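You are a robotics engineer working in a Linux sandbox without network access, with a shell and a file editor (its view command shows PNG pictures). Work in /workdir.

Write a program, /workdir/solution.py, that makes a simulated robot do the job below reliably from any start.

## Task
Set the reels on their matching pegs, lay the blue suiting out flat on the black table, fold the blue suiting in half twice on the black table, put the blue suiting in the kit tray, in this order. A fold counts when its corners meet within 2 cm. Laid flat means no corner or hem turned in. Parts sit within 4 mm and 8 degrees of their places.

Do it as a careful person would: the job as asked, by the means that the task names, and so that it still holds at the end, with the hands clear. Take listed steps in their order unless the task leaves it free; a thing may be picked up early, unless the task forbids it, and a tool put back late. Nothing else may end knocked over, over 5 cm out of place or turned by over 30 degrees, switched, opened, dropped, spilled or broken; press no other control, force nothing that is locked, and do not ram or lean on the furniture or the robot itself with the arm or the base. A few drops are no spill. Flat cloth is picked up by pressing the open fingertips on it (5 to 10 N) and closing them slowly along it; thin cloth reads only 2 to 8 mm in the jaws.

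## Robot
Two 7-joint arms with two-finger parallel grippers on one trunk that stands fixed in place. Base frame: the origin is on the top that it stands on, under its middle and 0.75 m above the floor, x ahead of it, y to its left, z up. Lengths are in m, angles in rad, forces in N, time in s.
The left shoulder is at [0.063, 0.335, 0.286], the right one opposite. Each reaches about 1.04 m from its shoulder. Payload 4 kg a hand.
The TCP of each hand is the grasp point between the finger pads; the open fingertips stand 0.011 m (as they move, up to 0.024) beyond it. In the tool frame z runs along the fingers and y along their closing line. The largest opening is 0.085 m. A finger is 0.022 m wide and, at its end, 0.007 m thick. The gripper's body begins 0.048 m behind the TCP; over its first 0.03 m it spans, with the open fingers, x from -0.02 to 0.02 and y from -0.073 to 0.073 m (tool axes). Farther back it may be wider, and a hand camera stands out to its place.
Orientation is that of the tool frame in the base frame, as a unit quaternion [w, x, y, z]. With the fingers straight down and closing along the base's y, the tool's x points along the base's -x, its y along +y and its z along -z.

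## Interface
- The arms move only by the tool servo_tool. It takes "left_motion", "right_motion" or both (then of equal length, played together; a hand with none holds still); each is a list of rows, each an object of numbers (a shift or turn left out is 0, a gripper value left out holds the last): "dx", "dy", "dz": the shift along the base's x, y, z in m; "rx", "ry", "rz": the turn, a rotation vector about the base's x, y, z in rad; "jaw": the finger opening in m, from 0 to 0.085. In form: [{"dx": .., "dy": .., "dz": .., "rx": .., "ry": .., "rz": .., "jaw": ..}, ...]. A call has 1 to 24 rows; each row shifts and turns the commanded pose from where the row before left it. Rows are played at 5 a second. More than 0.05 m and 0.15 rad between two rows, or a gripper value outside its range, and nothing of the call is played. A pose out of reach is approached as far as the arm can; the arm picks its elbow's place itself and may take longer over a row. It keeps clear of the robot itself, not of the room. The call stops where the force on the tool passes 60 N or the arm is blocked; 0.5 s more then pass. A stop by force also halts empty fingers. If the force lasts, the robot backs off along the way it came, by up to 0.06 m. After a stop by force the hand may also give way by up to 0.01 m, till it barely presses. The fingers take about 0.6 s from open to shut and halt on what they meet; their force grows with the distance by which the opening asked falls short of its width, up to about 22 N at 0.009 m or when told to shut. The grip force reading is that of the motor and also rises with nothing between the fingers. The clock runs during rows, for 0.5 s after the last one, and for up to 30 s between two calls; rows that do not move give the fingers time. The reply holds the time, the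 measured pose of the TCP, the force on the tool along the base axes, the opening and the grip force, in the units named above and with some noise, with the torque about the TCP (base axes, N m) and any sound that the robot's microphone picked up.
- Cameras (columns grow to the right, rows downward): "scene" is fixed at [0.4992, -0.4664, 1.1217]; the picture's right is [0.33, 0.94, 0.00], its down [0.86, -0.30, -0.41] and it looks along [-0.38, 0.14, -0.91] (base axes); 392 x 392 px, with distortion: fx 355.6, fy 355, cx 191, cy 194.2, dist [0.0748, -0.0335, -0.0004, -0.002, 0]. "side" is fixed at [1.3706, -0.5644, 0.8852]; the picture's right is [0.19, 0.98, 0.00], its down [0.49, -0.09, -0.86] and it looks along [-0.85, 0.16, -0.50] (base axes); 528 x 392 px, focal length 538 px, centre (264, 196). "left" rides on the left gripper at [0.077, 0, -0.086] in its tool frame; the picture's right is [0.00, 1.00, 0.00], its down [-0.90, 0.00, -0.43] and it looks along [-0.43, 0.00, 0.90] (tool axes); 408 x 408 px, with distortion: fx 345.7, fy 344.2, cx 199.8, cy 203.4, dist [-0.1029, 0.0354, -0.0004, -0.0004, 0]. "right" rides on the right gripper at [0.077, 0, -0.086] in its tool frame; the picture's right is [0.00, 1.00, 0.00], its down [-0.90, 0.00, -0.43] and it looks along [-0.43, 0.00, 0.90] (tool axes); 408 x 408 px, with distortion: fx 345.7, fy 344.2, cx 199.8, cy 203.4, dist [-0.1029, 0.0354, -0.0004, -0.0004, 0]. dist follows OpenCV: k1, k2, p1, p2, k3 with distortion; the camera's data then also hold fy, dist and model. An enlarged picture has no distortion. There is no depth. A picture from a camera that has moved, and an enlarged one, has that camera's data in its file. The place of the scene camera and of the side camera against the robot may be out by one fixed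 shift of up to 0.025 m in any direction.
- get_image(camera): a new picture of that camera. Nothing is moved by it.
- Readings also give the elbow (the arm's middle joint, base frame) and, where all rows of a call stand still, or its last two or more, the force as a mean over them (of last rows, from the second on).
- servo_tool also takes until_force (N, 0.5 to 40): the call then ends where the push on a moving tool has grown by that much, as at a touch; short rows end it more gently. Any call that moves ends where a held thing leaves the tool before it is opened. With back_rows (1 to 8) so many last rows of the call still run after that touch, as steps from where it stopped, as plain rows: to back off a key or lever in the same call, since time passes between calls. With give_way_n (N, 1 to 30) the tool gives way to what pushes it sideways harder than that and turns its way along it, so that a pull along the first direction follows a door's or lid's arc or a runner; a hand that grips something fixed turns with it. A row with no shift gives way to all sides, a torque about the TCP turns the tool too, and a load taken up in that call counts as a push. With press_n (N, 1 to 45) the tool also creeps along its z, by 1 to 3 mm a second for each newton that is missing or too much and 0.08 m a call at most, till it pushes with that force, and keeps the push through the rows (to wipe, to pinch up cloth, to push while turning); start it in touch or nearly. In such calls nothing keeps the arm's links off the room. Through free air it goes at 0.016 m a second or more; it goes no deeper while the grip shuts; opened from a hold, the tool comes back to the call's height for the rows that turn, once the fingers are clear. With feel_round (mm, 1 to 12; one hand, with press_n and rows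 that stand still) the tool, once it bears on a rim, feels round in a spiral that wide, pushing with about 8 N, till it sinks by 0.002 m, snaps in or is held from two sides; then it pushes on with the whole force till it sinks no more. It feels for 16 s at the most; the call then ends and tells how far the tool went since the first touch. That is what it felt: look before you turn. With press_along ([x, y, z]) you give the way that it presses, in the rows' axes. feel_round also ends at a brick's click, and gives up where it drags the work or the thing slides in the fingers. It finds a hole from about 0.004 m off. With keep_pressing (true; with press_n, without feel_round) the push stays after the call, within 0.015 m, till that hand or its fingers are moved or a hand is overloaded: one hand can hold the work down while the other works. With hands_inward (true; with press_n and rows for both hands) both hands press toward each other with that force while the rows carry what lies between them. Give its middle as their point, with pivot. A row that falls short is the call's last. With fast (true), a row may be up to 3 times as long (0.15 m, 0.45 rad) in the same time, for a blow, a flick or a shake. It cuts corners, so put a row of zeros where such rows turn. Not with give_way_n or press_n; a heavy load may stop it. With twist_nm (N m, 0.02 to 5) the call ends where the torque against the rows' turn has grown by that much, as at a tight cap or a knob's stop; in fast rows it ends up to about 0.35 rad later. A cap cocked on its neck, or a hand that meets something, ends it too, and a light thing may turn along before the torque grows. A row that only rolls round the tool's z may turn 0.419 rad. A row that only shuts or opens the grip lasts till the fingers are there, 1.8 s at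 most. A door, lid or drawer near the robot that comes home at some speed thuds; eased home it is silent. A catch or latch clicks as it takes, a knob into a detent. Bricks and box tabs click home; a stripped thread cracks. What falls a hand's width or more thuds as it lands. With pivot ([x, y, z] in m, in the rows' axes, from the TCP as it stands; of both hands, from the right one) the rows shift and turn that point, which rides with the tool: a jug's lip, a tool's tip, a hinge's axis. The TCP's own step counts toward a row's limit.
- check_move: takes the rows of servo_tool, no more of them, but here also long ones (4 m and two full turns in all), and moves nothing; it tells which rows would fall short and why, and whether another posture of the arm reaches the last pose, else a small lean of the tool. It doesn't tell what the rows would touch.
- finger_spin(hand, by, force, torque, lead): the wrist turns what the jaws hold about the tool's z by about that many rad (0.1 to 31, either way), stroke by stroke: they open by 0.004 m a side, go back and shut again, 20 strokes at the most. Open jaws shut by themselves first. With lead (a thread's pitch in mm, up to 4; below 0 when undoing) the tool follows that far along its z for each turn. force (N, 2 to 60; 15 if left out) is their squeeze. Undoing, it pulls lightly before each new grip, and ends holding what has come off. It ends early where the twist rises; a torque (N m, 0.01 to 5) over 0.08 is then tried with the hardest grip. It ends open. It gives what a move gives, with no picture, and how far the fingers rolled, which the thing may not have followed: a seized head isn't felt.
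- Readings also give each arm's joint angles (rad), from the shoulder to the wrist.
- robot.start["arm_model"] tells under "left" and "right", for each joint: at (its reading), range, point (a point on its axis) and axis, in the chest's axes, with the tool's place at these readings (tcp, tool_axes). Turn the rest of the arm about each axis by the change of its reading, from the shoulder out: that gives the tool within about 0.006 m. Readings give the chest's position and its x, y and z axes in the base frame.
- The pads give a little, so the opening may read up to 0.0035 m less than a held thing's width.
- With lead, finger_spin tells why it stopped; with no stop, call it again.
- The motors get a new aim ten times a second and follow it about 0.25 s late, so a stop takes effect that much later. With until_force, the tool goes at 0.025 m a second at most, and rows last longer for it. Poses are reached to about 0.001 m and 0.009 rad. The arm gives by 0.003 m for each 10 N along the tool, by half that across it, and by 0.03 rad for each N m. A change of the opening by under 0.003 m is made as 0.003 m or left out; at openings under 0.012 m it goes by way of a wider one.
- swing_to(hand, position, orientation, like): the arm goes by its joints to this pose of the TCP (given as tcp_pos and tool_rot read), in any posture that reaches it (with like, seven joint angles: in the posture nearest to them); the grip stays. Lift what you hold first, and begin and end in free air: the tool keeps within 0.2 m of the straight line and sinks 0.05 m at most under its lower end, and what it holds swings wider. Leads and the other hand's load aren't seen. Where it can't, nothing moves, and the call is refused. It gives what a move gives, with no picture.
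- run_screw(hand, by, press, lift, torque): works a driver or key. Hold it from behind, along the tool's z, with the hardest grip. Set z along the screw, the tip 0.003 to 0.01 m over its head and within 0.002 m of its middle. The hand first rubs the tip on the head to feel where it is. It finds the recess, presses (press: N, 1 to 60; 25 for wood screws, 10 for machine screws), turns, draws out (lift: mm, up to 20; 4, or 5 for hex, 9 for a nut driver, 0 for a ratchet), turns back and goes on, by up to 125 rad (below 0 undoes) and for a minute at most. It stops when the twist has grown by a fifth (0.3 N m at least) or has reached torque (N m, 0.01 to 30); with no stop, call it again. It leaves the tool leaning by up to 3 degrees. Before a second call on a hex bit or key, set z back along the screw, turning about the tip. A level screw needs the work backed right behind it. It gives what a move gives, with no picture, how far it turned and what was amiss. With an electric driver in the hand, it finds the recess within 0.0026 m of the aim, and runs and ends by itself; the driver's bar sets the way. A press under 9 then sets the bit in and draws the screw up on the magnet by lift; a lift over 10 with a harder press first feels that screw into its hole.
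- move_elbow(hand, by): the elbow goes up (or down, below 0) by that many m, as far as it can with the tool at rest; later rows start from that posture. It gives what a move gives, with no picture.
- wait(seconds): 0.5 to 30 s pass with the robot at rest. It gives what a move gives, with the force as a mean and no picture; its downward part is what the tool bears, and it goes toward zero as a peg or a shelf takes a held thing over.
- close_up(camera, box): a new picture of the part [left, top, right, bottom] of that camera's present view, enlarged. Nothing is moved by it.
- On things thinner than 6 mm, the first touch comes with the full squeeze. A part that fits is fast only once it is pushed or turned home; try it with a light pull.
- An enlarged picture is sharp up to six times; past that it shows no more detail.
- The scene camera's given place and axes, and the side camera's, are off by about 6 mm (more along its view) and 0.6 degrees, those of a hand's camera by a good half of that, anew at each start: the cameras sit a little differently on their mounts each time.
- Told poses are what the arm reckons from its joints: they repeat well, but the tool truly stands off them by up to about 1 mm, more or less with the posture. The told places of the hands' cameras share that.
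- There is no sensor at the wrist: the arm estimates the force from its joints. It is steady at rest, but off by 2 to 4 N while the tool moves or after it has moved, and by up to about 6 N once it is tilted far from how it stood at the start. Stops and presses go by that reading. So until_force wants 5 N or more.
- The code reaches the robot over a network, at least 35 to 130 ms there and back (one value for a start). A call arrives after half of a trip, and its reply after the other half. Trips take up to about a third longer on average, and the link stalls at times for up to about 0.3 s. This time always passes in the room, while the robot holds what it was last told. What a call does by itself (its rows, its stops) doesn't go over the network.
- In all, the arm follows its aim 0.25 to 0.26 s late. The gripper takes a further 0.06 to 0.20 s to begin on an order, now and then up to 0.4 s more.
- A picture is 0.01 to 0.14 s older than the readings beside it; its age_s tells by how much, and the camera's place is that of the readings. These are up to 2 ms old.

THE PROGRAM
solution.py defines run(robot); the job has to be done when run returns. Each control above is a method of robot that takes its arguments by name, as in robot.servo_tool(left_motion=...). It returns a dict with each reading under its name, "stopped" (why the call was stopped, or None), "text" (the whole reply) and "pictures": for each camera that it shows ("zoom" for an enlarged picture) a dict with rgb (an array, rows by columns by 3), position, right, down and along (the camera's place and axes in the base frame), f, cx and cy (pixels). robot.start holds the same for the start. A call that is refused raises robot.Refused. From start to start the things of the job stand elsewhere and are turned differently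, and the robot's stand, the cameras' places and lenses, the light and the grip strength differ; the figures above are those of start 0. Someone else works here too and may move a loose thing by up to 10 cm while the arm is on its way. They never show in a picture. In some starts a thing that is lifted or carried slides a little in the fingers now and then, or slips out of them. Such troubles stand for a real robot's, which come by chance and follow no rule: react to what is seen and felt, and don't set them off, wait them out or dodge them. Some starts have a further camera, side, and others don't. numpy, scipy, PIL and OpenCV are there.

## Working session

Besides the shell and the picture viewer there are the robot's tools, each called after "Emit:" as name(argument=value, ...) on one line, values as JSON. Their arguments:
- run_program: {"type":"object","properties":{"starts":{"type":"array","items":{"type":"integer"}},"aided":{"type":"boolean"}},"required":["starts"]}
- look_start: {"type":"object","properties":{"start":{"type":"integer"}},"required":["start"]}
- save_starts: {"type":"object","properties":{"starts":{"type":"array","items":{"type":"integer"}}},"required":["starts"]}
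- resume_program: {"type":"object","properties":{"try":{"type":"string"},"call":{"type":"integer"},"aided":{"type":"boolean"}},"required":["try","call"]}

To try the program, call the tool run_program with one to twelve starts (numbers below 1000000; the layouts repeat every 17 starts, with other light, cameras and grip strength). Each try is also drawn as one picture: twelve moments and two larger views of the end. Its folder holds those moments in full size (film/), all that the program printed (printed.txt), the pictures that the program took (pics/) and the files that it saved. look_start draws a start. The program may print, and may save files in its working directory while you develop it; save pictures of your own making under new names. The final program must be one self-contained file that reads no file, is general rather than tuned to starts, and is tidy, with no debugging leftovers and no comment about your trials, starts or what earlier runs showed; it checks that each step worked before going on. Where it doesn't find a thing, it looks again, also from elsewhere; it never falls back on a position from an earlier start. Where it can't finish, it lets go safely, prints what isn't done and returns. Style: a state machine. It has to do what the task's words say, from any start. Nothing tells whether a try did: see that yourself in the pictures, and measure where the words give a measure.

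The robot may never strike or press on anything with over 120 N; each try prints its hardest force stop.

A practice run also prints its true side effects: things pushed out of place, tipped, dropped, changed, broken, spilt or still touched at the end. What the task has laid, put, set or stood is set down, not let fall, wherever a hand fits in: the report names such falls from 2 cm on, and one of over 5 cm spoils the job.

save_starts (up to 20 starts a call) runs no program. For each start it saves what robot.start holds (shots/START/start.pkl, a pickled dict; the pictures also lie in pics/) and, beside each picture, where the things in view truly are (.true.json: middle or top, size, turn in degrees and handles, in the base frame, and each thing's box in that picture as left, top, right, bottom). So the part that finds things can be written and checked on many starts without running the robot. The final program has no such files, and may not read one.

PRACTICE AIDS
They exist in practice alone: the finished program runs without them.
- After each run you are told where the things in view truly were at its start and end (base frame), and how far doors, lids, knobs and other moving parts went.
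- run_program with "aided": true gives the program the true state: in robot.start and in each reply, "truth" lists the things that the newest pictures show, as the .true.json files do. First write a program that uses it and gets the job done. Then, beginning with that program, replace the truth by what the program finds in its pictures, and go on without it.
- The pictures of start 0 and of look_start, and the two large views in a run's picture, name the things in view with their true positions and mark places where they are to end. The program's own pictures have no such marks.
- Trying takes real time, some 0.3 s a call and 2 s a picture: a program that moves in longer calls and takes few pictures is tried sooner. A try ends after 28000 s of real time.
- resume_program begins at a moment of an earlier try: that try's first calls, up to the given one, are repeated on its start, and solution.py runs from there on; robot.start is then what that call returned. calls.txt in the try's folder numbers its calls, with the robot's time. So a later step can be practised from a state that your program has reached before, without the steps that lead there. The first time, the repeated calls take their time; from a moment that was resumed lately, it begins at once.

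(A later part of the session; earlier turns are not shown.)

```bash
cd /workdir; cat src/70_flat.py
```

```text
# ---------------------------------------------------------------- laying the cloth flat

SIDE = 0.297  # of the square cloth
PINCH = 0.044  # the opening with which cloth is pinched up
LOOK_HEIGHT = 0.52
LOOKOUTS = [(0.18, -0.70), (0.05, -0.82), (0.24, -0.5), (0.24, -0.1), (0.24, 0.12), (-0.15, -0.7)]
LEFT_WAIT = pose((0.40, -0.27), 0.2, deg(85), deg(35))
LEFT_PARK = pose((0.36, 0.3), 0.24, deg(120))
TRAY_SIDE = -0.42  # left of this y, the arms work over the tray
LEFT_LINE = -0.485  # the y along which the left hand lays the cloth


class Table:
    """The front edge and the right end of the table, as far as they have been seen."""

    def __init__(self):
        self.fronts, self.ends = [], []
        self.felt = None  # where a fingertip met the front edge
        self.sight_error = np.zeros(3)  # by how much pictures from above place that edge wrongly

    def note(self, view, covered):
        valid = ndimage.binary_erosion(view.seen if covered is None else view.seen & ~grown(covered, 4), iterations=3)
        for found, edge in ((self.fronts, table_edge(view, valid, 0, 0.3, 0.46)), (self.ends, table_edge(view, valid, 1, -1.1, -0.82))):
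            found += [] if edge is None else [edge]

    @property
    def edge(self):
        if not self.fronts:
            raise Trouble("the table's edge doesn't show")
        return self.felt or np.median(self.fronts)

    @property
    def front(self):
        """As far as the table is sure to reach."""
        return self.edge - 0.006

    def margin(self, points):
        """How far inside the edges points lie."""
        end = np.median(self.ends) + 0.006 if self.ends else -np.inf
        return np.minimum(self.front - points[..., 0], points[..., 1] - end)


def pinch_spot(cloth, table, tip, yaw):
    """The place nearest to a tip at which both open fingertips stand on the cloth, or None."""
    ticks = np.arange(-0.07, 0.071, 0.002)
    spots = tip + np.stack(np.meshgrid(ticks, ticks), -1).reshape(-1, 2)
    feet = spots + np.array([[(PINCH / 2 + 0.003) * a * left_of(heading(yaw)) + 0.013 * b * heading(yaw)] for a in (-1, 1) for b in (-1, 1)])
    off_cloth = np.maximum(0.005 - cloth.inset(feet), 0).mean(0)
    cost = np.linalg.norm(spots - tip, axis=1) + 6 * off_cloth + (table.margin(feet).min(0) < 0.006)
    return spots[cost.argmin()] if cost.min() < 0.075 else None


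def rear_spot(cloth):
    """Where two open fingers stand just inside the middle of the cloth's rear side."""
    rears = [cloth.outline[np.abs(cloth.outline[:, 1] - cloth.centre[1] - side) < 0.005, 0].min(initial=cloth.centre[0]) for side in (-0.035, 0.035)]
    return np.array([max(rears) + 0.024, cloth.centre[1]])


class Pair:
    """Two tips of the outline by which the hands could spread the cloth, and how much they promise."""

    def __init__(self, cloth, table, i, j):
        self.tips = cloth.outline[[i, j]]
        self.span = np.linalg.norm(self.tips[0] - self.tips[1])
        self.yaw = bearing(self.tips[0] - self.tips[1])
        arc = min(cloth.arc(i, j), cloth.arc(j, i), key=len)
        line = cloth.outline[arc]
        free = table.margin(line) > 0.004
        self.hem = max(np.maximum(way * cloth.hem[arc] * free, 0).mean() for way in (-1, 1))
        self.corners = cloth.corner[[i, j]] * (table.margin(self.tips) > -0.012)
        bulge = np.abs((line - self.tips[0]) @ left_of(heading(self.yaw))).max()
        hem_length = min(self.hem * len(arc) * SPACING, SIDE) * ramp(bulge, 0.09, 0.03)
        one_hem = cloth.hem[arc[:22]].sum() * cloth.hem[arc[-22:]].sum() > 0  # both ends lie the same way to the stripes
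        neighbours = one_hem * ramp(self.corners.min(), 0.25, 0.6)
        self.cornered = neighbours > 0.4
        self.whole = neighbours > 0.7 and self.hem > 0.75 and abs(self.span - SIDE) < 0.03
        self.facing = unit(self.tips.mean(0) - cloth.centre)
        self.score = (hem_length + 0.05 * self.corners.sum() + 0.25 * neighbours + 0.1 * self.whole + 0.5 * min(self.span, SIDE)
                      - 0.5 * bulge - 4 * max(self.span - SIDE - 0.02, 0))


class FlatStates:
    """Both hands spread the cloth, again and again by the best pair of tips, till it lies flat."""

    def view_cloth(self, spot, size=0.52, yaw=0.0):
        """The cloth as the right hand's camera sees it from over a spot, or None."""
        rig = self.rig
        eye = np.array([min(spot[0], 0.25), spot[1]])
        rig.station("right", rig.camera_pose(eye, LOOK_HEIGHT, yaw), 0.2, 0.085)
        picture = rig.close_up("right", [*spot, 0.0], size)
        view = TopView({**picture, "position": picture["position"] - self.table.sight_error}, spot, size + 0.06)
        mask = cloth_mask(view)
        self.table.note(view, mask)
        return None if mask is None else Cloth(view, mask)

    def stand_by(self, place):
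        rig = self.rig
        if np.linalg.norm((rig.pose("left") - place)[:3]) > 0.01:
            rig.station("left", place, 0.15, PINCH)

    def see_cloth(self, size=0.5):
        """The whole cloth, looked for where it was last and then all over the table."""
        for spot in [self.cloth_at] + LOOKOUTS:
            for _ in range(3):
                if spot[1] > TRAY_SIDE:
                    self.stand_by(LEFT_PARK)
                elif self.rig.pose("right")[1] < TRAY_SIDE:
                    self.stand_by(LEFT_WAIT)
                cloth = self.view_cloth(spot, size, deg(130) if spot[1] > TRAY_SIDE else 0.0)
                size = 0.56
                if cloth is None:
                    break
                self.cloth_at = spot = cloth.centre
                if not cloth.cut_off:
                    note('cloth', cloth=cloth)
                    return cloth
        raise Trouble("the suiting doesn't show")

    def base_clearance(self, spot, yaw):
        """How far from the right arm's base a hand passes that leans from a spot toward yaw."""
        return (self.rig.base["right"] - spot) @ left_of(heading(yaw))

    def left_leans(self, spot, wanted):
        """(yaw, tilt), the best first, with which the left hand gets to a spot past the right arm's base.

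        The less it leans, the better it pinches."""
        rig, leans = self.rig, []
        for tilt in np.radians([22, 30, 38, 46]):
            for yaw in np.radians(np.arange(50, 131, 8)):
                wrist = np.r_[spot, 0.03] - HAND_LENGTH * tool_axes(pose(spot, 0, yaw, tilt))[:, 2]
                if np.linalg.norm(wrist - rig.shoulder["left"]) < ARM_LENGTH - 0.005 and self.base_clearance(spot, yaw) > 0.112:
                    leans.append((yaw, tilt))
        return sorted(leans, key=lambda lean: abs(lean[0] - wanted) + 1.5 * lean[1])

    def holds_for(self, cloth, pair):
        """{hand: pose} for pinching a pair of tips, or None if the hands don't get there."""
        right = pinch_spot(cloth, self.table, pair.tips[1], pair.yaw)
        near = pinch_spot(cloth, self.table, pair.tips[0], deg(90))
        if right is None or near is None or not deg(15) < pair.yaw < deg(165):
            return None
        right = self.rig.right_pose([right], pair.yaw)
        if self.rig.wrist_room([right[:2]], *right[3:5]) < WRIST_ROOM:
            return None
        for yaw, tilt in self.left_leans(near, pair.yaw)[:6]:
            left = pinch_spot(cloth, self.table, pair.tips[0], yaw)
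            apart = 0.0 if left is None else np.linalg.norm(left - right[:2])
            if apart > 0.06:
                holds = {"left": pose(left, 0.025, yaw, tilt), "right": np.r_[right[:4], min(right[4], -deg(25) * ramp(apart, 0.13, 0.07)), 0]}
                if self.rig.reaches({h: [p + UP, p] for h, p in holds.items()}, PINCH):
                    return holds
        return None

    def last_handling(self):
        return next((state for state in reversed(self.history) if state in ("pull_open", "spread", "swivel")), None)

    def stalls(self):
        """For how many spreads the cloth hasn't come any further open."""
        best = stalls = 0
        for share in self.shares:
            best, stalls = (share, 0) if share > best + 0.025 else (best, stalls + 1)
        return stalls

    def ranked_pairs(self, cloth):
        pairs = [Pair(cloth, self.table, i, j) for i in cloth.tips for j in cloth.tips if i != j]
        pairs = [p for p in pairs if p.span > (0.06 if p.cornered else 0.14)]
        stalls, fault = self.stalls(), min(rim_of(cloth.quad()), key=lambda point: cloth.inset([point])[0])
        lasting = self.shares[-1] > 0.82 and (stalls > 2 or self.pair and self.pair.whole)
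        for pair in pairs:
            if self.last_handling() == "swivel":
                pair.score, pair.whole = pair.score - 0.4 * pair.facing[0], pair.whole and self.pair.whole
            elif lasting and clearance(pair.tips, [fault]) < 0.05:  # a fault that hanging leaves has to be stretched out
                pair.score, pair.whole = pair.score + 0.5, False
            pair.score -= 0.1 * stalls * max(pair.facing[0], 0)  # the front hem is the one that was just held
        return sorted(pairs, key=lambda p: -p.score)

    def rear_hem(self, cloth):
        """Spread by its rear hem the cloth turns over, so what was tucked under comes to lie on top."""
        corners = squared_up(cloth.quad())[[3, 0]]
        pair = Pair(cloth, self.table, *(np.linalg.norm(cloth.outline - corner, axis=1).argmin() for corner in corners))
        pair.span, pair.score = np.linalg.norm(corners[0] - corners[1]), 2.0
        pair.whole = pair.span > SIDE - 0.012
        return pair

    def worth_smoothing(self, cloth, dent):
        """A first stroke is always tried, and more of them as long as they help."""
        depth = -cloth.inset([dent])[0]
        before = [old for place, old in self.smoothed if np.linalg.norm(place - dent) < 0.04]
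        return depth < 0.05 and len(before) < 3 and depth < min(before, default=1.0) - 0.003

    def judge_spread(self):
        """Looks at the cloth and chooses what brings it nearer to lying flat."""
        self.fallback, self.done = self.judge_spread, 0
        self.cloth = cloth = self.see_cloth()
        share = cloth.area / SIDE ** 2
        if share > 0.55 and cloth.outline[:, 0].min() > 0.045 and self.needs_drawing_in(cloth, -0.003):
            return self.draw_in
        if self.last_handling() != "swivel" and not self.smoothed:
            self.shares.append(share)
        corners = cloth.quad()
        sides, outside = sides_of(corners), shape_faults(cloth, corners)[1]
        ease = 0.0005 * min(self.stalls(), 4)  # the pinches leave small creases, which spreading only moves about
        square = share > 0.88 and sides.min() > 0.275 and sides.max() < 0.325 and outside < 0.014
        dents = cloth.dents(0.0105 + ease) if square else []
        say('  quad', r3(sides), r3(outside), 'dents', [(r3(d, 2), r3(-cloth.inset([d])[0])) for d in dents], 'area', r3(share), 'margin', r3(self.table.margin(cloth.outline).min()), square)
        if square and not dents and share > 0.94 and sides.min() > 0.281 and outside < 0.009 + ease and self.table.margin(cloth.outline).min() > -0.006:
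            say('  FLAT')
            self.done, self.smoothed = 1, []
            return self.gauge_camera
        self.dent = next((dent for dent in dents if self.worth_smoothing(cloth, dent)), None)
        if self.dent is not None:
            return self.smooth
        self.smoothed = []
        hopeless = self.last_handling() != "pull_open" and (share < 0.38 or self.stalls() > 5 or len(self.shares) > 10)
        if hopeless or cloth.centre[1] > TRAY_SIDE:
            return self.pull_open
        return self.choose_pair([self.rear_hem(cloth)] * bool(dents) + self.ranked_pairs(cloth)[:20])

    def choose_pair(self, pairs):
        """Takes the best pair that the hands reach, unless a much better one can be brought within reach."""
        pairs = [pair for pair in pairs if pair.score > 0.03]
        can_swivel = self.cloth.area > 0.55 * SIDE ** 2 and self.last_handling() == "spread" and pairs and pairs[0].score > 0.5
        for pair in pairs:
            if can_swivel and pair.score < pairs[0].score - 0.14:
                break
            self.pair, self.holds = pair, self.holds_for(self.cloth, pair)
            if self.holds:
                say('  pair', 'score', r3(pair.score), 'hem', r3(pair.hem, 2), r3(pair.corners, 1), pair.whole, 'best', r3(pairs[0].score), 'facing', r3(pair.facing, 1), 'stalls', self.stalls(), 'left', r3(self.holds['left'][:2]), r3(np.degrees(self.holds['left'][3:5]), 0))
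                note('holds', holds=self.holds)
                return self.spread
        if can_swivel:
            self.pair = pairs[0]
            return self.swivel
        return self.pull_open

    def smooth(self):
        """One fingertip holds the cloth while the other strokes out over a corner or hem that is turned up."""
        rig, cloth, dent = self.rig, self.cloth, self.dent
        depth = -cloth.inset([dent])[0]
        self.smoothed.append((dent, depth))
        out = unit(dent - cloth.outline[np.linalg.norm(cloth.outline - dent, axis=1) < depth + 0.02].mean(0) + 0.01 * unit(dent - cloth.centre))
        stroke = np.clip(2 * depth + 0.008, depth + 0.028, 0.084)
        spot = dent - stroke * out
        yaw = nearest_turn(bearing(out) + math.pi / 2, rig.easy_yaw("right", spot), math.pi)
        hold = rig.right_pose([spot, (spot + dent) / 2], yaw)
        hold[5] = deg(3) * np.sign(left_of(heading(yaw)) @ out)  # the stroking finger just clears the table
        say('  smooth', r3(dent), r3(depth), r3(out, 2), r3(np.degrees(hold[3:]), 0))
        rig.pin({"right": hold}, force=6.0)
        n = math.ceil(stroke / 0.004)
        dx, dy = (float(v) for v in out * stroke / (2 * n))
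        rig.play({"right": [{"dx": dx, "dy": dy, "jaw": float(stroke * (k + 1) / n)} for k in range(n)]}, press_n=6.0, press_along=[0, 0, -1])
        rig.rise(["right"], 0.08)
        return self.judge_spread

    def swivel(self):
        """Turns the cloth on the table till the chosen pair lies at the rear, where both hands reach it."""
        rig, centre = self.rig, self.cloth.centre
        turn = nearest_turn(math.pi - bearing(self.pair.facing), 0.0)
        self.cloth_at = np.array([self.table.edge - 0.18, LEFT_LINE - SIDE / 2])
        say('  swivel', r3(np.degrees(turn), 0))
        rig.pin({"right": pose(centre, 0, rig.easy_yaw("right", centre) - turn / 2)}, 0.085)
        rig.slide({"right": self.cloth_at - centre}, turn)
        rig.rise(["right"], 0.08)
        return self.judge_spread

    def lone_hold(self, cloth, way):
        """(pose, turn) with which the right hand takes the best tip in reach and makes it lead along a way."""
        rig = self.rig
        tips = sorted(cloth.tips, key=lambda i: -cloth.corner[i] - 3 * np.linalg.norm(cloth.outline[i] - cloth.centre))
        middle = cloth.view.points(np.unravel_index(cloth.depth.argmax(), cloth.depth.shape))
        for tip in [*cloth.outline[tips], middle, *cloth.outline[::20]]:
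            near = cloth.outline[np.linalg.norm(cloth.outline - tip, axis=1) < 0.05]
            outward = bearing(tip - near.mean(0)) if len(near) else bearing(way)
            turn = nearest_turn(bearing(way) - outward, 0.0)
            yaw = nearest_turn(outward + math.pi / 2, rig.easy_yaw("right", tip) - 0.35 * turn, math.pi)
            spot = pinch_spot(cloth, self.table, tip, yaw)
            if spot is not None and self.tray.room(spot) > 0.04:
                hold = pose(spot, 0.025, yaw)
                if rig.reaches({"right": rig.route("right", hold, 0.1)}, PINCH):
                    return hold, np.clip(yaw + turn, deg(-10), deg(250)) - yaw
        raise Trouble("no part of the suiting is in reach")

    def pull_open(self):
        """The right hand lifts the best corner and draws it to where the left hand can join in."""
        rig, cloth = self.rig, self.cloth
        self.fallback, self.done, self.shares, self.pair = self.judge_spread, 0, [], None
        start, end = np.array([0.06, -0.84]), np.array([self.table.front - 0.075, LEFT_LINE + 0.035])
        hold, turn = self.lone_hold(cloth, end - start)
        spot, yaw = hold[:2], hold[3]
        note('holds', holds={'right': hold})
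        gaps = rig.pinch({"right": hold}, PINCH, self.tray.floor_at(spot))
        say('  pull', gaps)
        lift = [pose((spot + cloth.centre) / 2, 0.12, yaw)]
        if cloth.centre[1] > TRAY_SIDE:
            lift = rig.route("right", pose((0.3, -0.56), 0.46, yaw + turn), 0.46)
        rig.move({"right": lift + [pose(start, 0.22, yaw + turn)]}, step=0.04, strict=False)
        rig.move({"right": [pose(start + 0.9 * (end - start), 0.05, yaw + turn), pose(end, 0.033, yaw + turn)]}, step=0.03, strict=False)
        rig.let_go(["right"], 0.012 * unit(end - start))
        self.cloth_at = end + 0.4 * (start - end)
        return self.judge_spread

    def spread(self):
        """Lifts the cloth by two tips, draws it taut and lays it toward the table's front edge.

        Held corners would curl under on the table, so they are let go just at the edge."""
        rig, pair = self.rig, self.pair
        gaps = rig.pinch(self.holds, PINCH)
        span = np.linalg.norm(self.holds["left"][:2] - self.holds["right"][:2])
        whole = pair.whole and max(gaps) < 0.0028

        def way(*stations):
            return {"left": [pose((x, LEFT_LINE), z, np.interp(x, [0.13, 0.28], [deg(60), deg(88)]), deg(45)) for x, z in stations],
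                    "right": [pose((x, LEFT_LINE - span), z, deg(90)) for x, z in stations]}

        span = span + SIDE - 0.009 - pair.span if whole else max(span - 0.005, 0.13)
        rig.move(way((0.2, 0.2), (0.17, 0.33)), step=0.035, strict=False)
        for _ in range(0 if whole else 3):
            taut = rig.shift(["right"], [0, -0.072, 0], rows=24, until_force=5)
            span = rig.pose("left")[1] - rig.pose("right")[1] - 0.008 * taut
            if taut or span > SIDE:
                break
        say('  spread', r3(gaps, 4), 'span', r3(span), whole, 't', rig.now['time'])
        rig.move(way((0.13, 0.33), (0.13, 0.3)), step=0.02, strict=False)
        reach = self.table.front + 0.018 + 0.03  # x + z stays the same, so the cloth is neither dragged nor pleated
        rig.move(way((0.13, 0.285), (0.145, reach - 0.145), (0.28, reach - 0.28), (reach - 0.03, 0.03)), step=0.02)
        rig.let_go(["right"], (0.0, 0.0))
        self.cloth_at = np.array([0.24, LEFT_LINE - SIDE / 2 + 0.02])
        return self.draw_back

    def draw_back(self):
        """The right hand pins the cloth before the left lets go, so it can't slide off, and draws it back."""
        rig = self.rig
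        cloth = self.view_cloth(self.cloth_at)
        if cloth is not None: note('cloth', cloth=cloth)
        if cloth is None or cloth.area < 0.3 * SIDE ** 2:
            raise Trouble("too little of the suiting lies on the table")
        rears = cloth.outline[:, 0].min()
        corners = [i for i in cloth.tips if cloth.corner[i] > 0.5 and cloth.outline[i, 0] < rear_spot(cloth)[0] + 0.02]
        if len(corners) == 2 and np.ptp(cloth.outline[corners, 1]) > SIDE - 0.02:
            by = np.array([self.table.front - 0.01 - SIDE, LEFT_LINE + 0.015]) - cloth.outline[corners].max(0)
        else:
            by = np.array([min(self.table.front - SIDE - 0.012 * (cloth.area > 0.5 * SIDE ** 2) - rears, -0.03), 0.0])
        by = self.pin_rear(cloth, by)
        say('  back', r3(by))
        rig.shift(HANDS, [0.035, 0, 0], rows=3)
        rig.let_go(["left"], (0.0, 0.0))
        rig.slide({"right": by - [0.035, 0]})
        rig.rise(["right"], 0.08)
        self.cloth_at = cloth.centre + by
        return self.judge_spread

    def pin_rear(self, cloth, by):
        """Pins the cloth's rear side, to be drawn by a shift. Tells that shift, bent to the right as far as the arm needs."""
        spot = rear_spot(cloth)
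        by = np.array([by[0], min(by[1], self.rig.base["right"][1] - 0.19 - spot[1])])
        self.rig.pin({"right": self.rig.right_pose([spot, spot + by], 0.0)}, 0.07)
        return by

    def needs_drawing_in(self, cloth, overhang):
        return cloth.outline[:, 0].max() > self.table.edge + overhang and self.lately("draw_in", 7) < 2

    def draw_in(self):
        """Draws cloth that stands over the table's edge back onto the table."""
        rig, cloth = self.rig, self.cloth
        over = cloth.outline[:, 0].max() - self.table.edge
        by = self.pin_rear(cloth, [-0.016 - over - 0.5 * max(over, 0), 0.0])  # what droops looks shorter than it is
        say('  draw in', r3(by))
        rig.slide({"right": by})
        rig.rise(["right"], 0.08)
        self.cloth_at = cloth.centre + by
        return self.fallback
```

```bash
cd /workdir; cat src/80_fold.py src/85_stow.py src/90_job.py
```

```text
# ---------------------------------------------------------------- folding

FOLDED = 0.146  # what a side measures when it is folded in half
OVERHANG = 0.0215  # a hem is drawn this far over the table's edge, so that the jaws get it by its faces
PIN_LAG = {"left": 0.003, "right": 0.0}  # by how much the cloth falls behind a fingertip that draws it; a leaning one rolls
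HEM_LINE = -0.42  # the y of the cloth's left side at that time
FROM_CORNER = 0.02
INWARD = {"left": -1, "right": 1}  # along y, from each hand's corner
SLANT = {"left": (deg(64), deg(19)), "right": (deg(27), deg(18))}  # the wrist's bearing and rise from the hem
HEM_POSTURE = {"left": [0.85, 1.1, 0.0, 1.0, -1.5, 0.8, 1.1], "right": [-0.3, 0.9, 0.0, 1.4, 0.6, 1.5, -1.2]}

# Stations of a hand: how far out its lower pad is, how high, by how many degrees it is raised, and the opening.
UNDER_HEM = [(0.032, 0.03, 20, 0.054), (0.03, -0.032, 0, 0.054), (0.004, -0.032, 0, 0.054)]
SCOOP = [(0.004, -0.022, 0, 0.046), (0.007, -0.016, 0, 0.04), (0.01, -0.011, 0, 0.034), (0.01, -0.007, 0, 0.029), (0.008, -0.004, 0, 0.024),
         (0.006, -0.002, 0, 0.019), (0.006, -0.001, 0, 0.013), (0.006, 0.0, 0, 0.007), *[(0.006, 0.0, 0, 0.0)] * 3]


def squared_up(corners):
    """A quad's corners, anticlockwise from the rear one on the right."""
    return np.roll(corners, -np.argmin(corners.sum(1)), axis=0)


def hem_pose(hand, tip, raised, jaw=0.0, turn=0.0):
    """The pose with one jaw over the other and the lower pad's inmost corner at tip. It is raised about the hem."""
    swing, rise = SLANT[hand]
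    axes = Rotation.from_euler("yz", [-raised, turn]).as_matrix() @ tool_axes(pose((0, 0), 0, swing + math.pi / 2, 0, math.pi / 2 - rise))
    yaw, tilt, roll = Rotation.from_matrix(axes @ FINGERS_DOWN).as_euler("ZYX")
    return np.r_[tip + axes @ [0.011, jaw / 2, -finger_reach(jaw)], nearest_turn(yaw, deg(120)), tilt, roll]


class FoldStates:
    """A fold: both hands take the front hem, let the cloth hang, draw it back onto the table till only
    the other hem stands over the edge, look where that lies, and bring their own hem down on it."""

    def follow(self, places, stations, step=0.025, turn=0.0):
        """Takes the hands through stations, which are reckoned from {hand: place}."""
        stations = [(*station, 0.0)[:4] for station in stations]
        ways = {h: [hem_pose(h, np.r_[xy + out * heading(turn), z], deg(raised), jaw, turn) for out, z, raised, jaw in stations] for h, xy in places.items()}
        self.rig.move(ways, step, jaw=[station[3] for station in stations])

    def gauge_camera(self):
        """A second look, from the far side, tells how the right camera sits on its hand."""
        rig = self.rig
        other = self.view_cloth(self.cloth_at, 0.46, deg(175))
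        if other is None or np.linalg.norm(other.centre - self.cloth.centre) > 0.025:
            return self.judge_spread
        sightings = [[(c.view.picture, np.r_[corner, 0.0]) for corner in squared_up(c.sharp_corners())] for c in (self.cloth, other)]
        mount = fit_mount(list(zip(*sightings)))
        rig.mount["right"] = rig.mount["right"] + mount
        self.corners = np.mean([[on_level(remounted(p, mount), project(p, c), 0.0) for p, c in s] for s in sightings], axis=0)
        self.table.fronts = [self.table.edge]
        for cloth in (self.cloth, other):
            view = TopView(remounted(cloth.view.picture, mount), cloth.centre, 0.52)
            self.table.note(view, cloth_mask(view))
        truth('flat', self.corners); say('  edge', r3(self.table.fronts, 4), rig.now['time'])
        return self.push_out if self.table.felt else self.feel_edge

    def feel_edge(self):
        """The jaws will work within millimetres of the table's edge, so a fingertip checks where that is."""
        rig, seen, y = self.rig, self.table.edge, self.corners[:, 1].mean()
        start = pose((seen + FINGER_WIDTH / 2 + 0.011, y), 0.014, math.pi)
        rig.travel({"right": start + UP / 2}, jaw=0.0)
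        touched = not rig.move({"right": [start]}, step=0.01, until_force=10) and rig.shift(["right"], [-0.022, 0, 0], rows=12, until_force=6)
        felt = rig.pose("right")[0] - FINGER_WIDTH / 2
        say('  felt', touched, r3(felt, 4), 'seen', r3(seen, 4), rig.now['right_ft_force'], rig.now['time'])
        rig.shift(["right"], [0.008, 0, 0])
        rig.rise(["right"], 0.08)
        if touched and abs(felt - seen) < 0.008:
            self.table.felt, self.table.sight_error = felt, np.array([seen - felt, 0.0, 0.0])
            self.corners = self.corners + [felt - seen, 0.0]
        return self.push_out

    def push_out(self):
        """Both hands pin the front corners and draw them out over the table's edge."""
        rig, front = self.rig, dict(zip(HANDS, self.corners[[2, 1]]))
        width, along = np.linalg.norm(front["left"] - front["right"]), unit(front["left"] - front["right"])
        self.hem = {"left": np.array([self.table.edge + OVERHANG, HEM_LINE]), "right": np.array([self.table.edge + OVERHANG, HEM_LINE - width])}
        spots = {h: front[h] + 0.02 * INWARD[h] * along + 0.045 * left_of(along) for h in HANDS}
        goals = {h: self.hem[h] + [PIN_LAG[h] - 0.045, 0.02 * INWARD[h]] for h in HANDS}
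        leans = {"left": deg(31), "right": deg(-10)}
        rig.pin({h: pose(spots[h], 0, bearing(along), leans[h]) for h in HANDS}, force=6.0)
        rig.slide({h: goals[h] - spots[h] for h in HANDS}, deg(90) - bearing(along), force=6.0)
        rig.rise(HANDS, 0.13)
        truth('pushed')
        return self.take_hem

    def see_hem(self, out):
        """{hand: where it sees its corner} of a hem that lies about that far out over the table's edge."""
        self.follow(self.places, [(out - 0.044, 0.042, 42)], 0.02)
        self.rig.tag = 'hem'
        corners = {h: hem_corner(self.rig.picture(h), [self.table.edge + out, self.hem[h][1]], -INWARD[h], max(out, 0)) for h in self.places}
        self.rig.tag = ''
        say('  hem', {h: None if c is None else r3(c * 1000, 0) for h, c in corners.items()})
        shifts = [corner - self.hem[h] for h, corner in corners.items() if corner is not None]
        if not shifts:
            raise Trouble("no corner shows at the table's edge")
        return {h: self.hem[h] + shifts[0] if corner is None else corner for h, corner in corners.items()}

    def clamp_hem(self, inset):
        """Scoops up the overhanging hem and shuts the jaws on it, that far from its corners."""
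        rig, edge = self.rig, self.table.edge
        self.places = {h: np.array([edge, corner[1] + INWARD[h] * FROM_CORNER]) for h, corner in self.hem.items()}
        for hand, place in self.places.items():
            rig.swing(hand, hem_pose(hand, np.r_[place, 0.12], deg(35)), HEM_POSTURE[hand])
        self.hem = self.see_hem(OVERHANG)
        if max(abs(corner[0] - edge - OVERHANG) for corner in self.hem.values()) > 0.011:
            raise Trouble("the hem doesn't stand over the edge as it should")
        self.places = {h: np.array([edge, corner[1] + INWARD[h] * inset]) for h, corner in self.hem.items()}
        self.follow(self.places, UNDER_HEM)
        truth('open')
        self.follow(self.places, SCOOP)
        truth('gripped'); say('  gaps', [rig.gap(h) for h in self.hem], [rig.now[h + '_ft_force'] for h in self.hem], rig.now['time'])
        if min(map(rig.gap, self.hem)) < ONE_PLY:
            raise Trouble("the jaws missed the hem")

    def take_hem(self):
        self.clamp_hem(FROM_CORNER)
        return self.double_over

    def double_over(self):
        rig, places = self.rig, self.places
        first = places["left"][1] - places["right"][1] > 0.2
        self.follow(places, [(0.008, 0.03, 12), (-0.04, 0.15, 28), (-0.03, 0.29, 28), (0.035, 0.29, 28)], 0.035)
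        truth('hang')
        self.follow(places, [(0.035, 0.18, 28), (-0.055, 0.17, 28)])
        back, height = -0.195 if first else -0.186, 0.142
        for _ in range(3):
            self.follow(places, [(back, height, 28), (-0.142, 0.135, 28)], 0.018)
            truth('back')
            below = self.see_hem(-0.012)
            truth('look')
            self.follow(places, [(-0.12, 0.115, 28)])
            excess = max(corner[0] for corner in below.values()) - self.table.edge
            if excess < 0.009:
                break
            height += 0.6 * excess
        asides = np.array([below[h][1] - self.hem[h][1] for h in HANDS])
        aside = asides.mean() - np.clip(asides.mean(), -0.002, 0.002)  # that much may be the sight's error
        slack = np.clip(0.002 + (asides[0] - asides[1]) / 4, 0.0, 0.005)  # of each half of the held hem
        bite = {h: np.clip(self.hem[h][0] - self.table.edge - 0.002, 0.01, 0.02) for h in HANDS}
        above = {h: np.array([below[h][0] - bite[h], places[h][1] + aside - INWARD[h] * slack]) for h in HANDS}
        raised = 25 + 8 * ramp(self.table.edge - below["left"][0], 0.005, 0.025)  # keeps the knuckles off the table
        self.follow(above, [(-0.1, 0.115, 28), (-0.045, 0.062, 28), (-0.012, 0.028, raised), (0.0, 0.01, raised)], 0.014)
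        truth('laid'); say('  aside', r3(aside), rig.now['time'], [rig.now[h + '_ft_force'] for h in HANDS])
        self.fallback = self.judge_strip if first else self.judge_packet
        self.follow(above, [(0.0, 0.011, raised, 0.007), *[(0.0, 0.011, raised, 0.015)] * 2, (0.035, 0.016, raised, 0.015), (0.04, 0.06, raised, 0.015)], 0.012)
        truth('left')
        self.cloth_at = np.mean(list(above.values()), axis=0) - [0.055, 0]
        return self.fallback

    def judge_strip(self):
        self.cloth = cloth = self.see_cloth(0.42)
        if self.needs_drawing_in(cloth, 0.01):
            return self.draw_in
        self.corners = corners = squared_up(cloth.sharp_corners())
        truth('strip', corners)
        sides, faults = sides_of(corners), shape_faults(cloth, cloth.quad())
        say('  strip', r3(sides), r3(faults), r3(cloth.area / SIDE ** 2))
        widths, lengths = np.sort(sides).reshape(2, 2)
        if np.abs(widths - FOLDED).max() > 0.011 or lengths.min() < 0.28 or max(faults[:2]) > 0.012:
            return self.pull_open
        along = corners[1] + corners[2] - corners[0] - corners[3]
        placed = sides[0] > sides[1] and abs(bearing(along)) < deg(12) and np.linalg.norm(corners.mean(0) - self.strip_place()) < 0.03
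        return self.push_out if placed else self.turn_strip

    def strip_place(self):
        return np.array([self.table.edge - 0.175, HEM_LINE - 0.105])

    def turn_strip(self):
        """Turns the strip's end to the table's edge. Pinned across the end that has the longer way, it doesn't buckle."""
        rig, corners = self.rig, self.corners
        along = nearest_turn(bearing(max(corners - np.roll(corners, 1, 0), key=np.linalg.norm)), deg(45), math.pi)
        self.cloth_at = self.strip_place()
        for reach, tilt in ((0.128, deg(25)), (0.128, deg(33)), (0.09, deg(33)), (0.05, deg(33))):
            start, end = corners.mean(0) - reach * heading(along), self.cloth_at - reach * heading(0)
            if rig.wrist_room([start], along, tilt) > WRIST_ROOM:
                break
        rig.pin({"right": pose(start, 0, along, tilt)}, 0.085)
        rig.slide({"right": end - start}, -along)
        rig.rise(["right"], 0.08)
        return self.judge_strip

    def is_packet(self, cloth):
        corners = squared_up(cloth.quad())
        sides, faults = sides_of(corners), shape_faults(cloth, corners)
        truth('packet', corners)
        say('  packet', r3(sides), r3(faults), r3(cloth.area / SIDE ** 2), 't', self.rig.now['time'])
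        return np.abs(sides - FOLDED).max() < 0.011 and max(faults[:2]) < 0.012

    def judge_packet(self):
        self.fallback = self.judge_packet
        self.cloth = cloth = self.see_cloth(0.3)
        if cloth.centre[1] > TRAY_SIDE:
            if not self.lies_in_tray(cloth):
                return self.pull_open
            self.done, self.after_reels = 3, self.finish
            return self.make_way
        if self.needs_drawing_in(cloth, 0.0):
            return self.draw_in
        if not self.is_packet(cloth):
            return self.pull_open
        self.done, self.after_reels = 2, self.take_packet
        return self.survey_tray


# ---------------------------------------------------------------- into the tray

RIGHT_PARK = pose((0.3, -0.6), 0.25, deg(90))
PACKET_HOLD = 0.068  # from the packet's open corner, along its hems


class StowStates:
    """The right hand takes the packet by its four hems and lays it in the tray."""

    def take_packet(self):
        rig, corners = self.rig, squared_up(self.cloth.quad())
        self.fallback = self.judge_packet
        self.stand_by(LEFT_PARK)
        along = unit(corners[2] - corners[1])
        spot = corners[1:3].mean(0) + 0.04 * left_of(along)
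        self.hem = {"right": np.array([self.table.edge + OVERHANG, spot[1] - FOLDED / 2])}
        rig.pin({"right": pose(spot, 0, nearest_turn(bearing(along) + math.pi / 2, math.pi, math.pi))}, 0.085)
        rig.slide({"right": [self.table.edge + OVERHANG - 0.04 - spot[0], 0.0]}, deg(90) - bearing(along))
        rig.rise(["right"], 0.13)
        truth('pushed')
        self.clamp_hem(PACKET_HOLD)
        return self.lay_packet

    def lay_packet(self):
        rig, tray, place = self.rig, self.tray, self.places["right"]
        turn = nearest_turn(bearing(tray.out), 0.0, math.pi / 2)
        bed = {"right": tray.bed + (PACKET_HOLD - FOLDED / 2) * left_of(heading(turn)) - 0.005 * heading(turn)}
        self.follow(self.places, [(0.006, 0.035, 15), (-0.035, 0.1, 35), (-0.085, 0.15, 45), (-0.095, 0.22, 45)])
        truth('hang')
        self.cloth_at = tray.bed
        self.follow({"right": np.array([place[0], -0.3])}, [(-0.095, 0.22, 45)], 0.035)
        self.follow(bed, [(-0.05, 0.22, 45), (-0.082, 0.17, 45)], 0.03, turn)
        truth('carried')
        self.follow(bed, [(-0.082, 0.14, 45), (-0.05, 0.118, 45), (0.0, 0.078, 42), (0.04, 0.036, 35), (0.056, 0.017, 30)], 0.014, turn)
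        truth('laid'); say('  force', rig.now['right_ft_force'])
        self.follow(bed, [(0.056, 0.018, 30, 0.009), *[(0.056, 0.018, 30, 0.018)] * 2, (0.08, 0.03, 30, 0.018), (0.09, 0.09, 30, 0.018)], 0.012, turn)
        truth('left')
        self.after_reels = self.judge_tray
        return self.make_way

    def make_way(self):
        self.rig.station("right", RIGHT_PARK, 0.25, 0.085)
        return self.survey_tray

    def lies_in_tray(self, cloth):
        truth('tray'); say('  in tray', r3(self.tray.local(cloth.quad())), r3(cloth.centre - self.tray.bed))
        return self.is_packet(cloth) and self.tray.floor_at(cloth.centre) > 0 and self.tray.room(cloth.outline).min() > 0

    def judge_tray(self):
        """The pictures that found the reels on their pegs should also show the packet. Else it is looked for."""
        for picture in self.survey.pictures:
            view = TopView(picture, self.tray.bed, 0.3, TRAY_FLOOR)
            mask = cloth_mask(view)
            if mask is not None and self.lies_in_tray(Cloth(view, mask)):
                return self.finish
        return self.judge_packet

    def finish(self):
        self.done = 3
        self.rig.station("right", RIGHT_PARK, 0.25, 0.085)
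        self.stand_by(LEFT_PARK)


# ---------------------------------------------------------------- the job

CLOTH_STEPS = ["lay the suiting flat", "fold it twice", "put it in the tray"]
MOST_VISITS = 40  # of any one state
MOST_TROUBLES = 8  # of any one kind
TIME_LIMIT = 3000.0


class Job(ReelStates, FlatStates, FoldStates, StowStates):
    """Each state is a method that does one step, checks it and returns the next state."""

    def __init__(self, robot):
        self.rig, self.history, self.troubles = Rig(robot), [], Counter()
        self.reels_set, self.done = False, 0  # how many of the cloth's steps are done
        self.fallback = self.locate_tray  # where to go on from after trouble
        self.after_reels = self.judge_spread  # and from a look that finds the reels on their pegs
        self.tray = self.survey = self.discs = self.held = None
        self.reels = {}
        self.table, self.cloth_at = Table(), LOOKOUTS[0]
        self.cloth = self.dent = self.pair = self.holds = self.corners = self.hem = self.places = None
        self.shares = []  # how far open the cloth lay at each look since it was last pulled open
        self.smoothed = []  # (place, depth) of the dents that were stroked since it was last laid

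    def lately(self, state, steps=0):
        """How often a state came up in so many last steps, or at all."""
        return self.history[-steps:].count(state)

    def worth_going_on(self):
        return (max(Counter(self.history).values(), default=0) < MOST_VISITS and max(self.troubles.values(), default=0) < MOST_TROUBLES
                and self.rig.now["time"] < TIME_LIMIT)

    def run(self):
        state = self.fallback
        while state is not None and self.worth_going_on():
            self.history.append(state.__name__)
            try:
                state = state()
            except Trouble as trouble:
                print(f"{state.__name__}: {trouble}")
                say(f"{state.__name__}: {trouble}", self.rig.now['time']); truth('trouble')
                self.troubles[str(trouble)] += 1
                state = self.recover
        if state is not None:
            with suppress(Trouble):
                self.recover()
        left = ["set the reels on their pegs"] * (not self.reels_set) + CLOTH_STEPS[self.done:]
        print("not done: " + "; ".join(left) if left else "done")

    def recover(self):
        """Sets down what the hands hold and takes them clear."""
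        rig = self.rig
        if self.held:
            self.put_reel_back()
        poses = {h: rig.pose(h) for h in HANDS}
        on_edge = [h for h, p in poses.items() if abs(p[5]) > deg(40)]  # one jaw over the other
        holding = [h for h in HANDS if ONE_PLY < rig.gap(h) < 0.012]
        if any(poses[h][2] > 0.06 or poses[h][0] > 0.34 and h not in on_edge for h in holding):
            with suppress(Trouble):
                self.set_cloth_down(holding)
        rig.play({h: [{"jaw": max(min(rig.gap(h), 0.085), 0.016 if h in on_edge else 0.028)}] for h in HANDS})
        if on_edge:
            with suppress(Trouble):
                rig.shift(on_edge, [0.04, 0, 0.004], rows=3)
        rig.rise(HANDS, 0.1)
        return self.fallback

    def set_cloth_down(self, hands):
        """Carries hanging cloth back over the table and lays it there."""
        ways = {}
        for hand in hands:
            p = self.rig.pose(hand)
            y = min(p[1], {"left": -0.46, "right": -0.56}[hand])
            ways[hand] = [np.r_[place, p[3:]] for place in ((*p[:2], max(p[2], 0.28)), (0.28, y, 0.28), (0.17, y, 0.26), (0.3, y, 0.045))]
            self.cloth_at = np.array([0.22, y - 0.05])
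        self.rig.move(ways, step=0.03, strict=False)


def run(robot):
    Job(robot).run()
```

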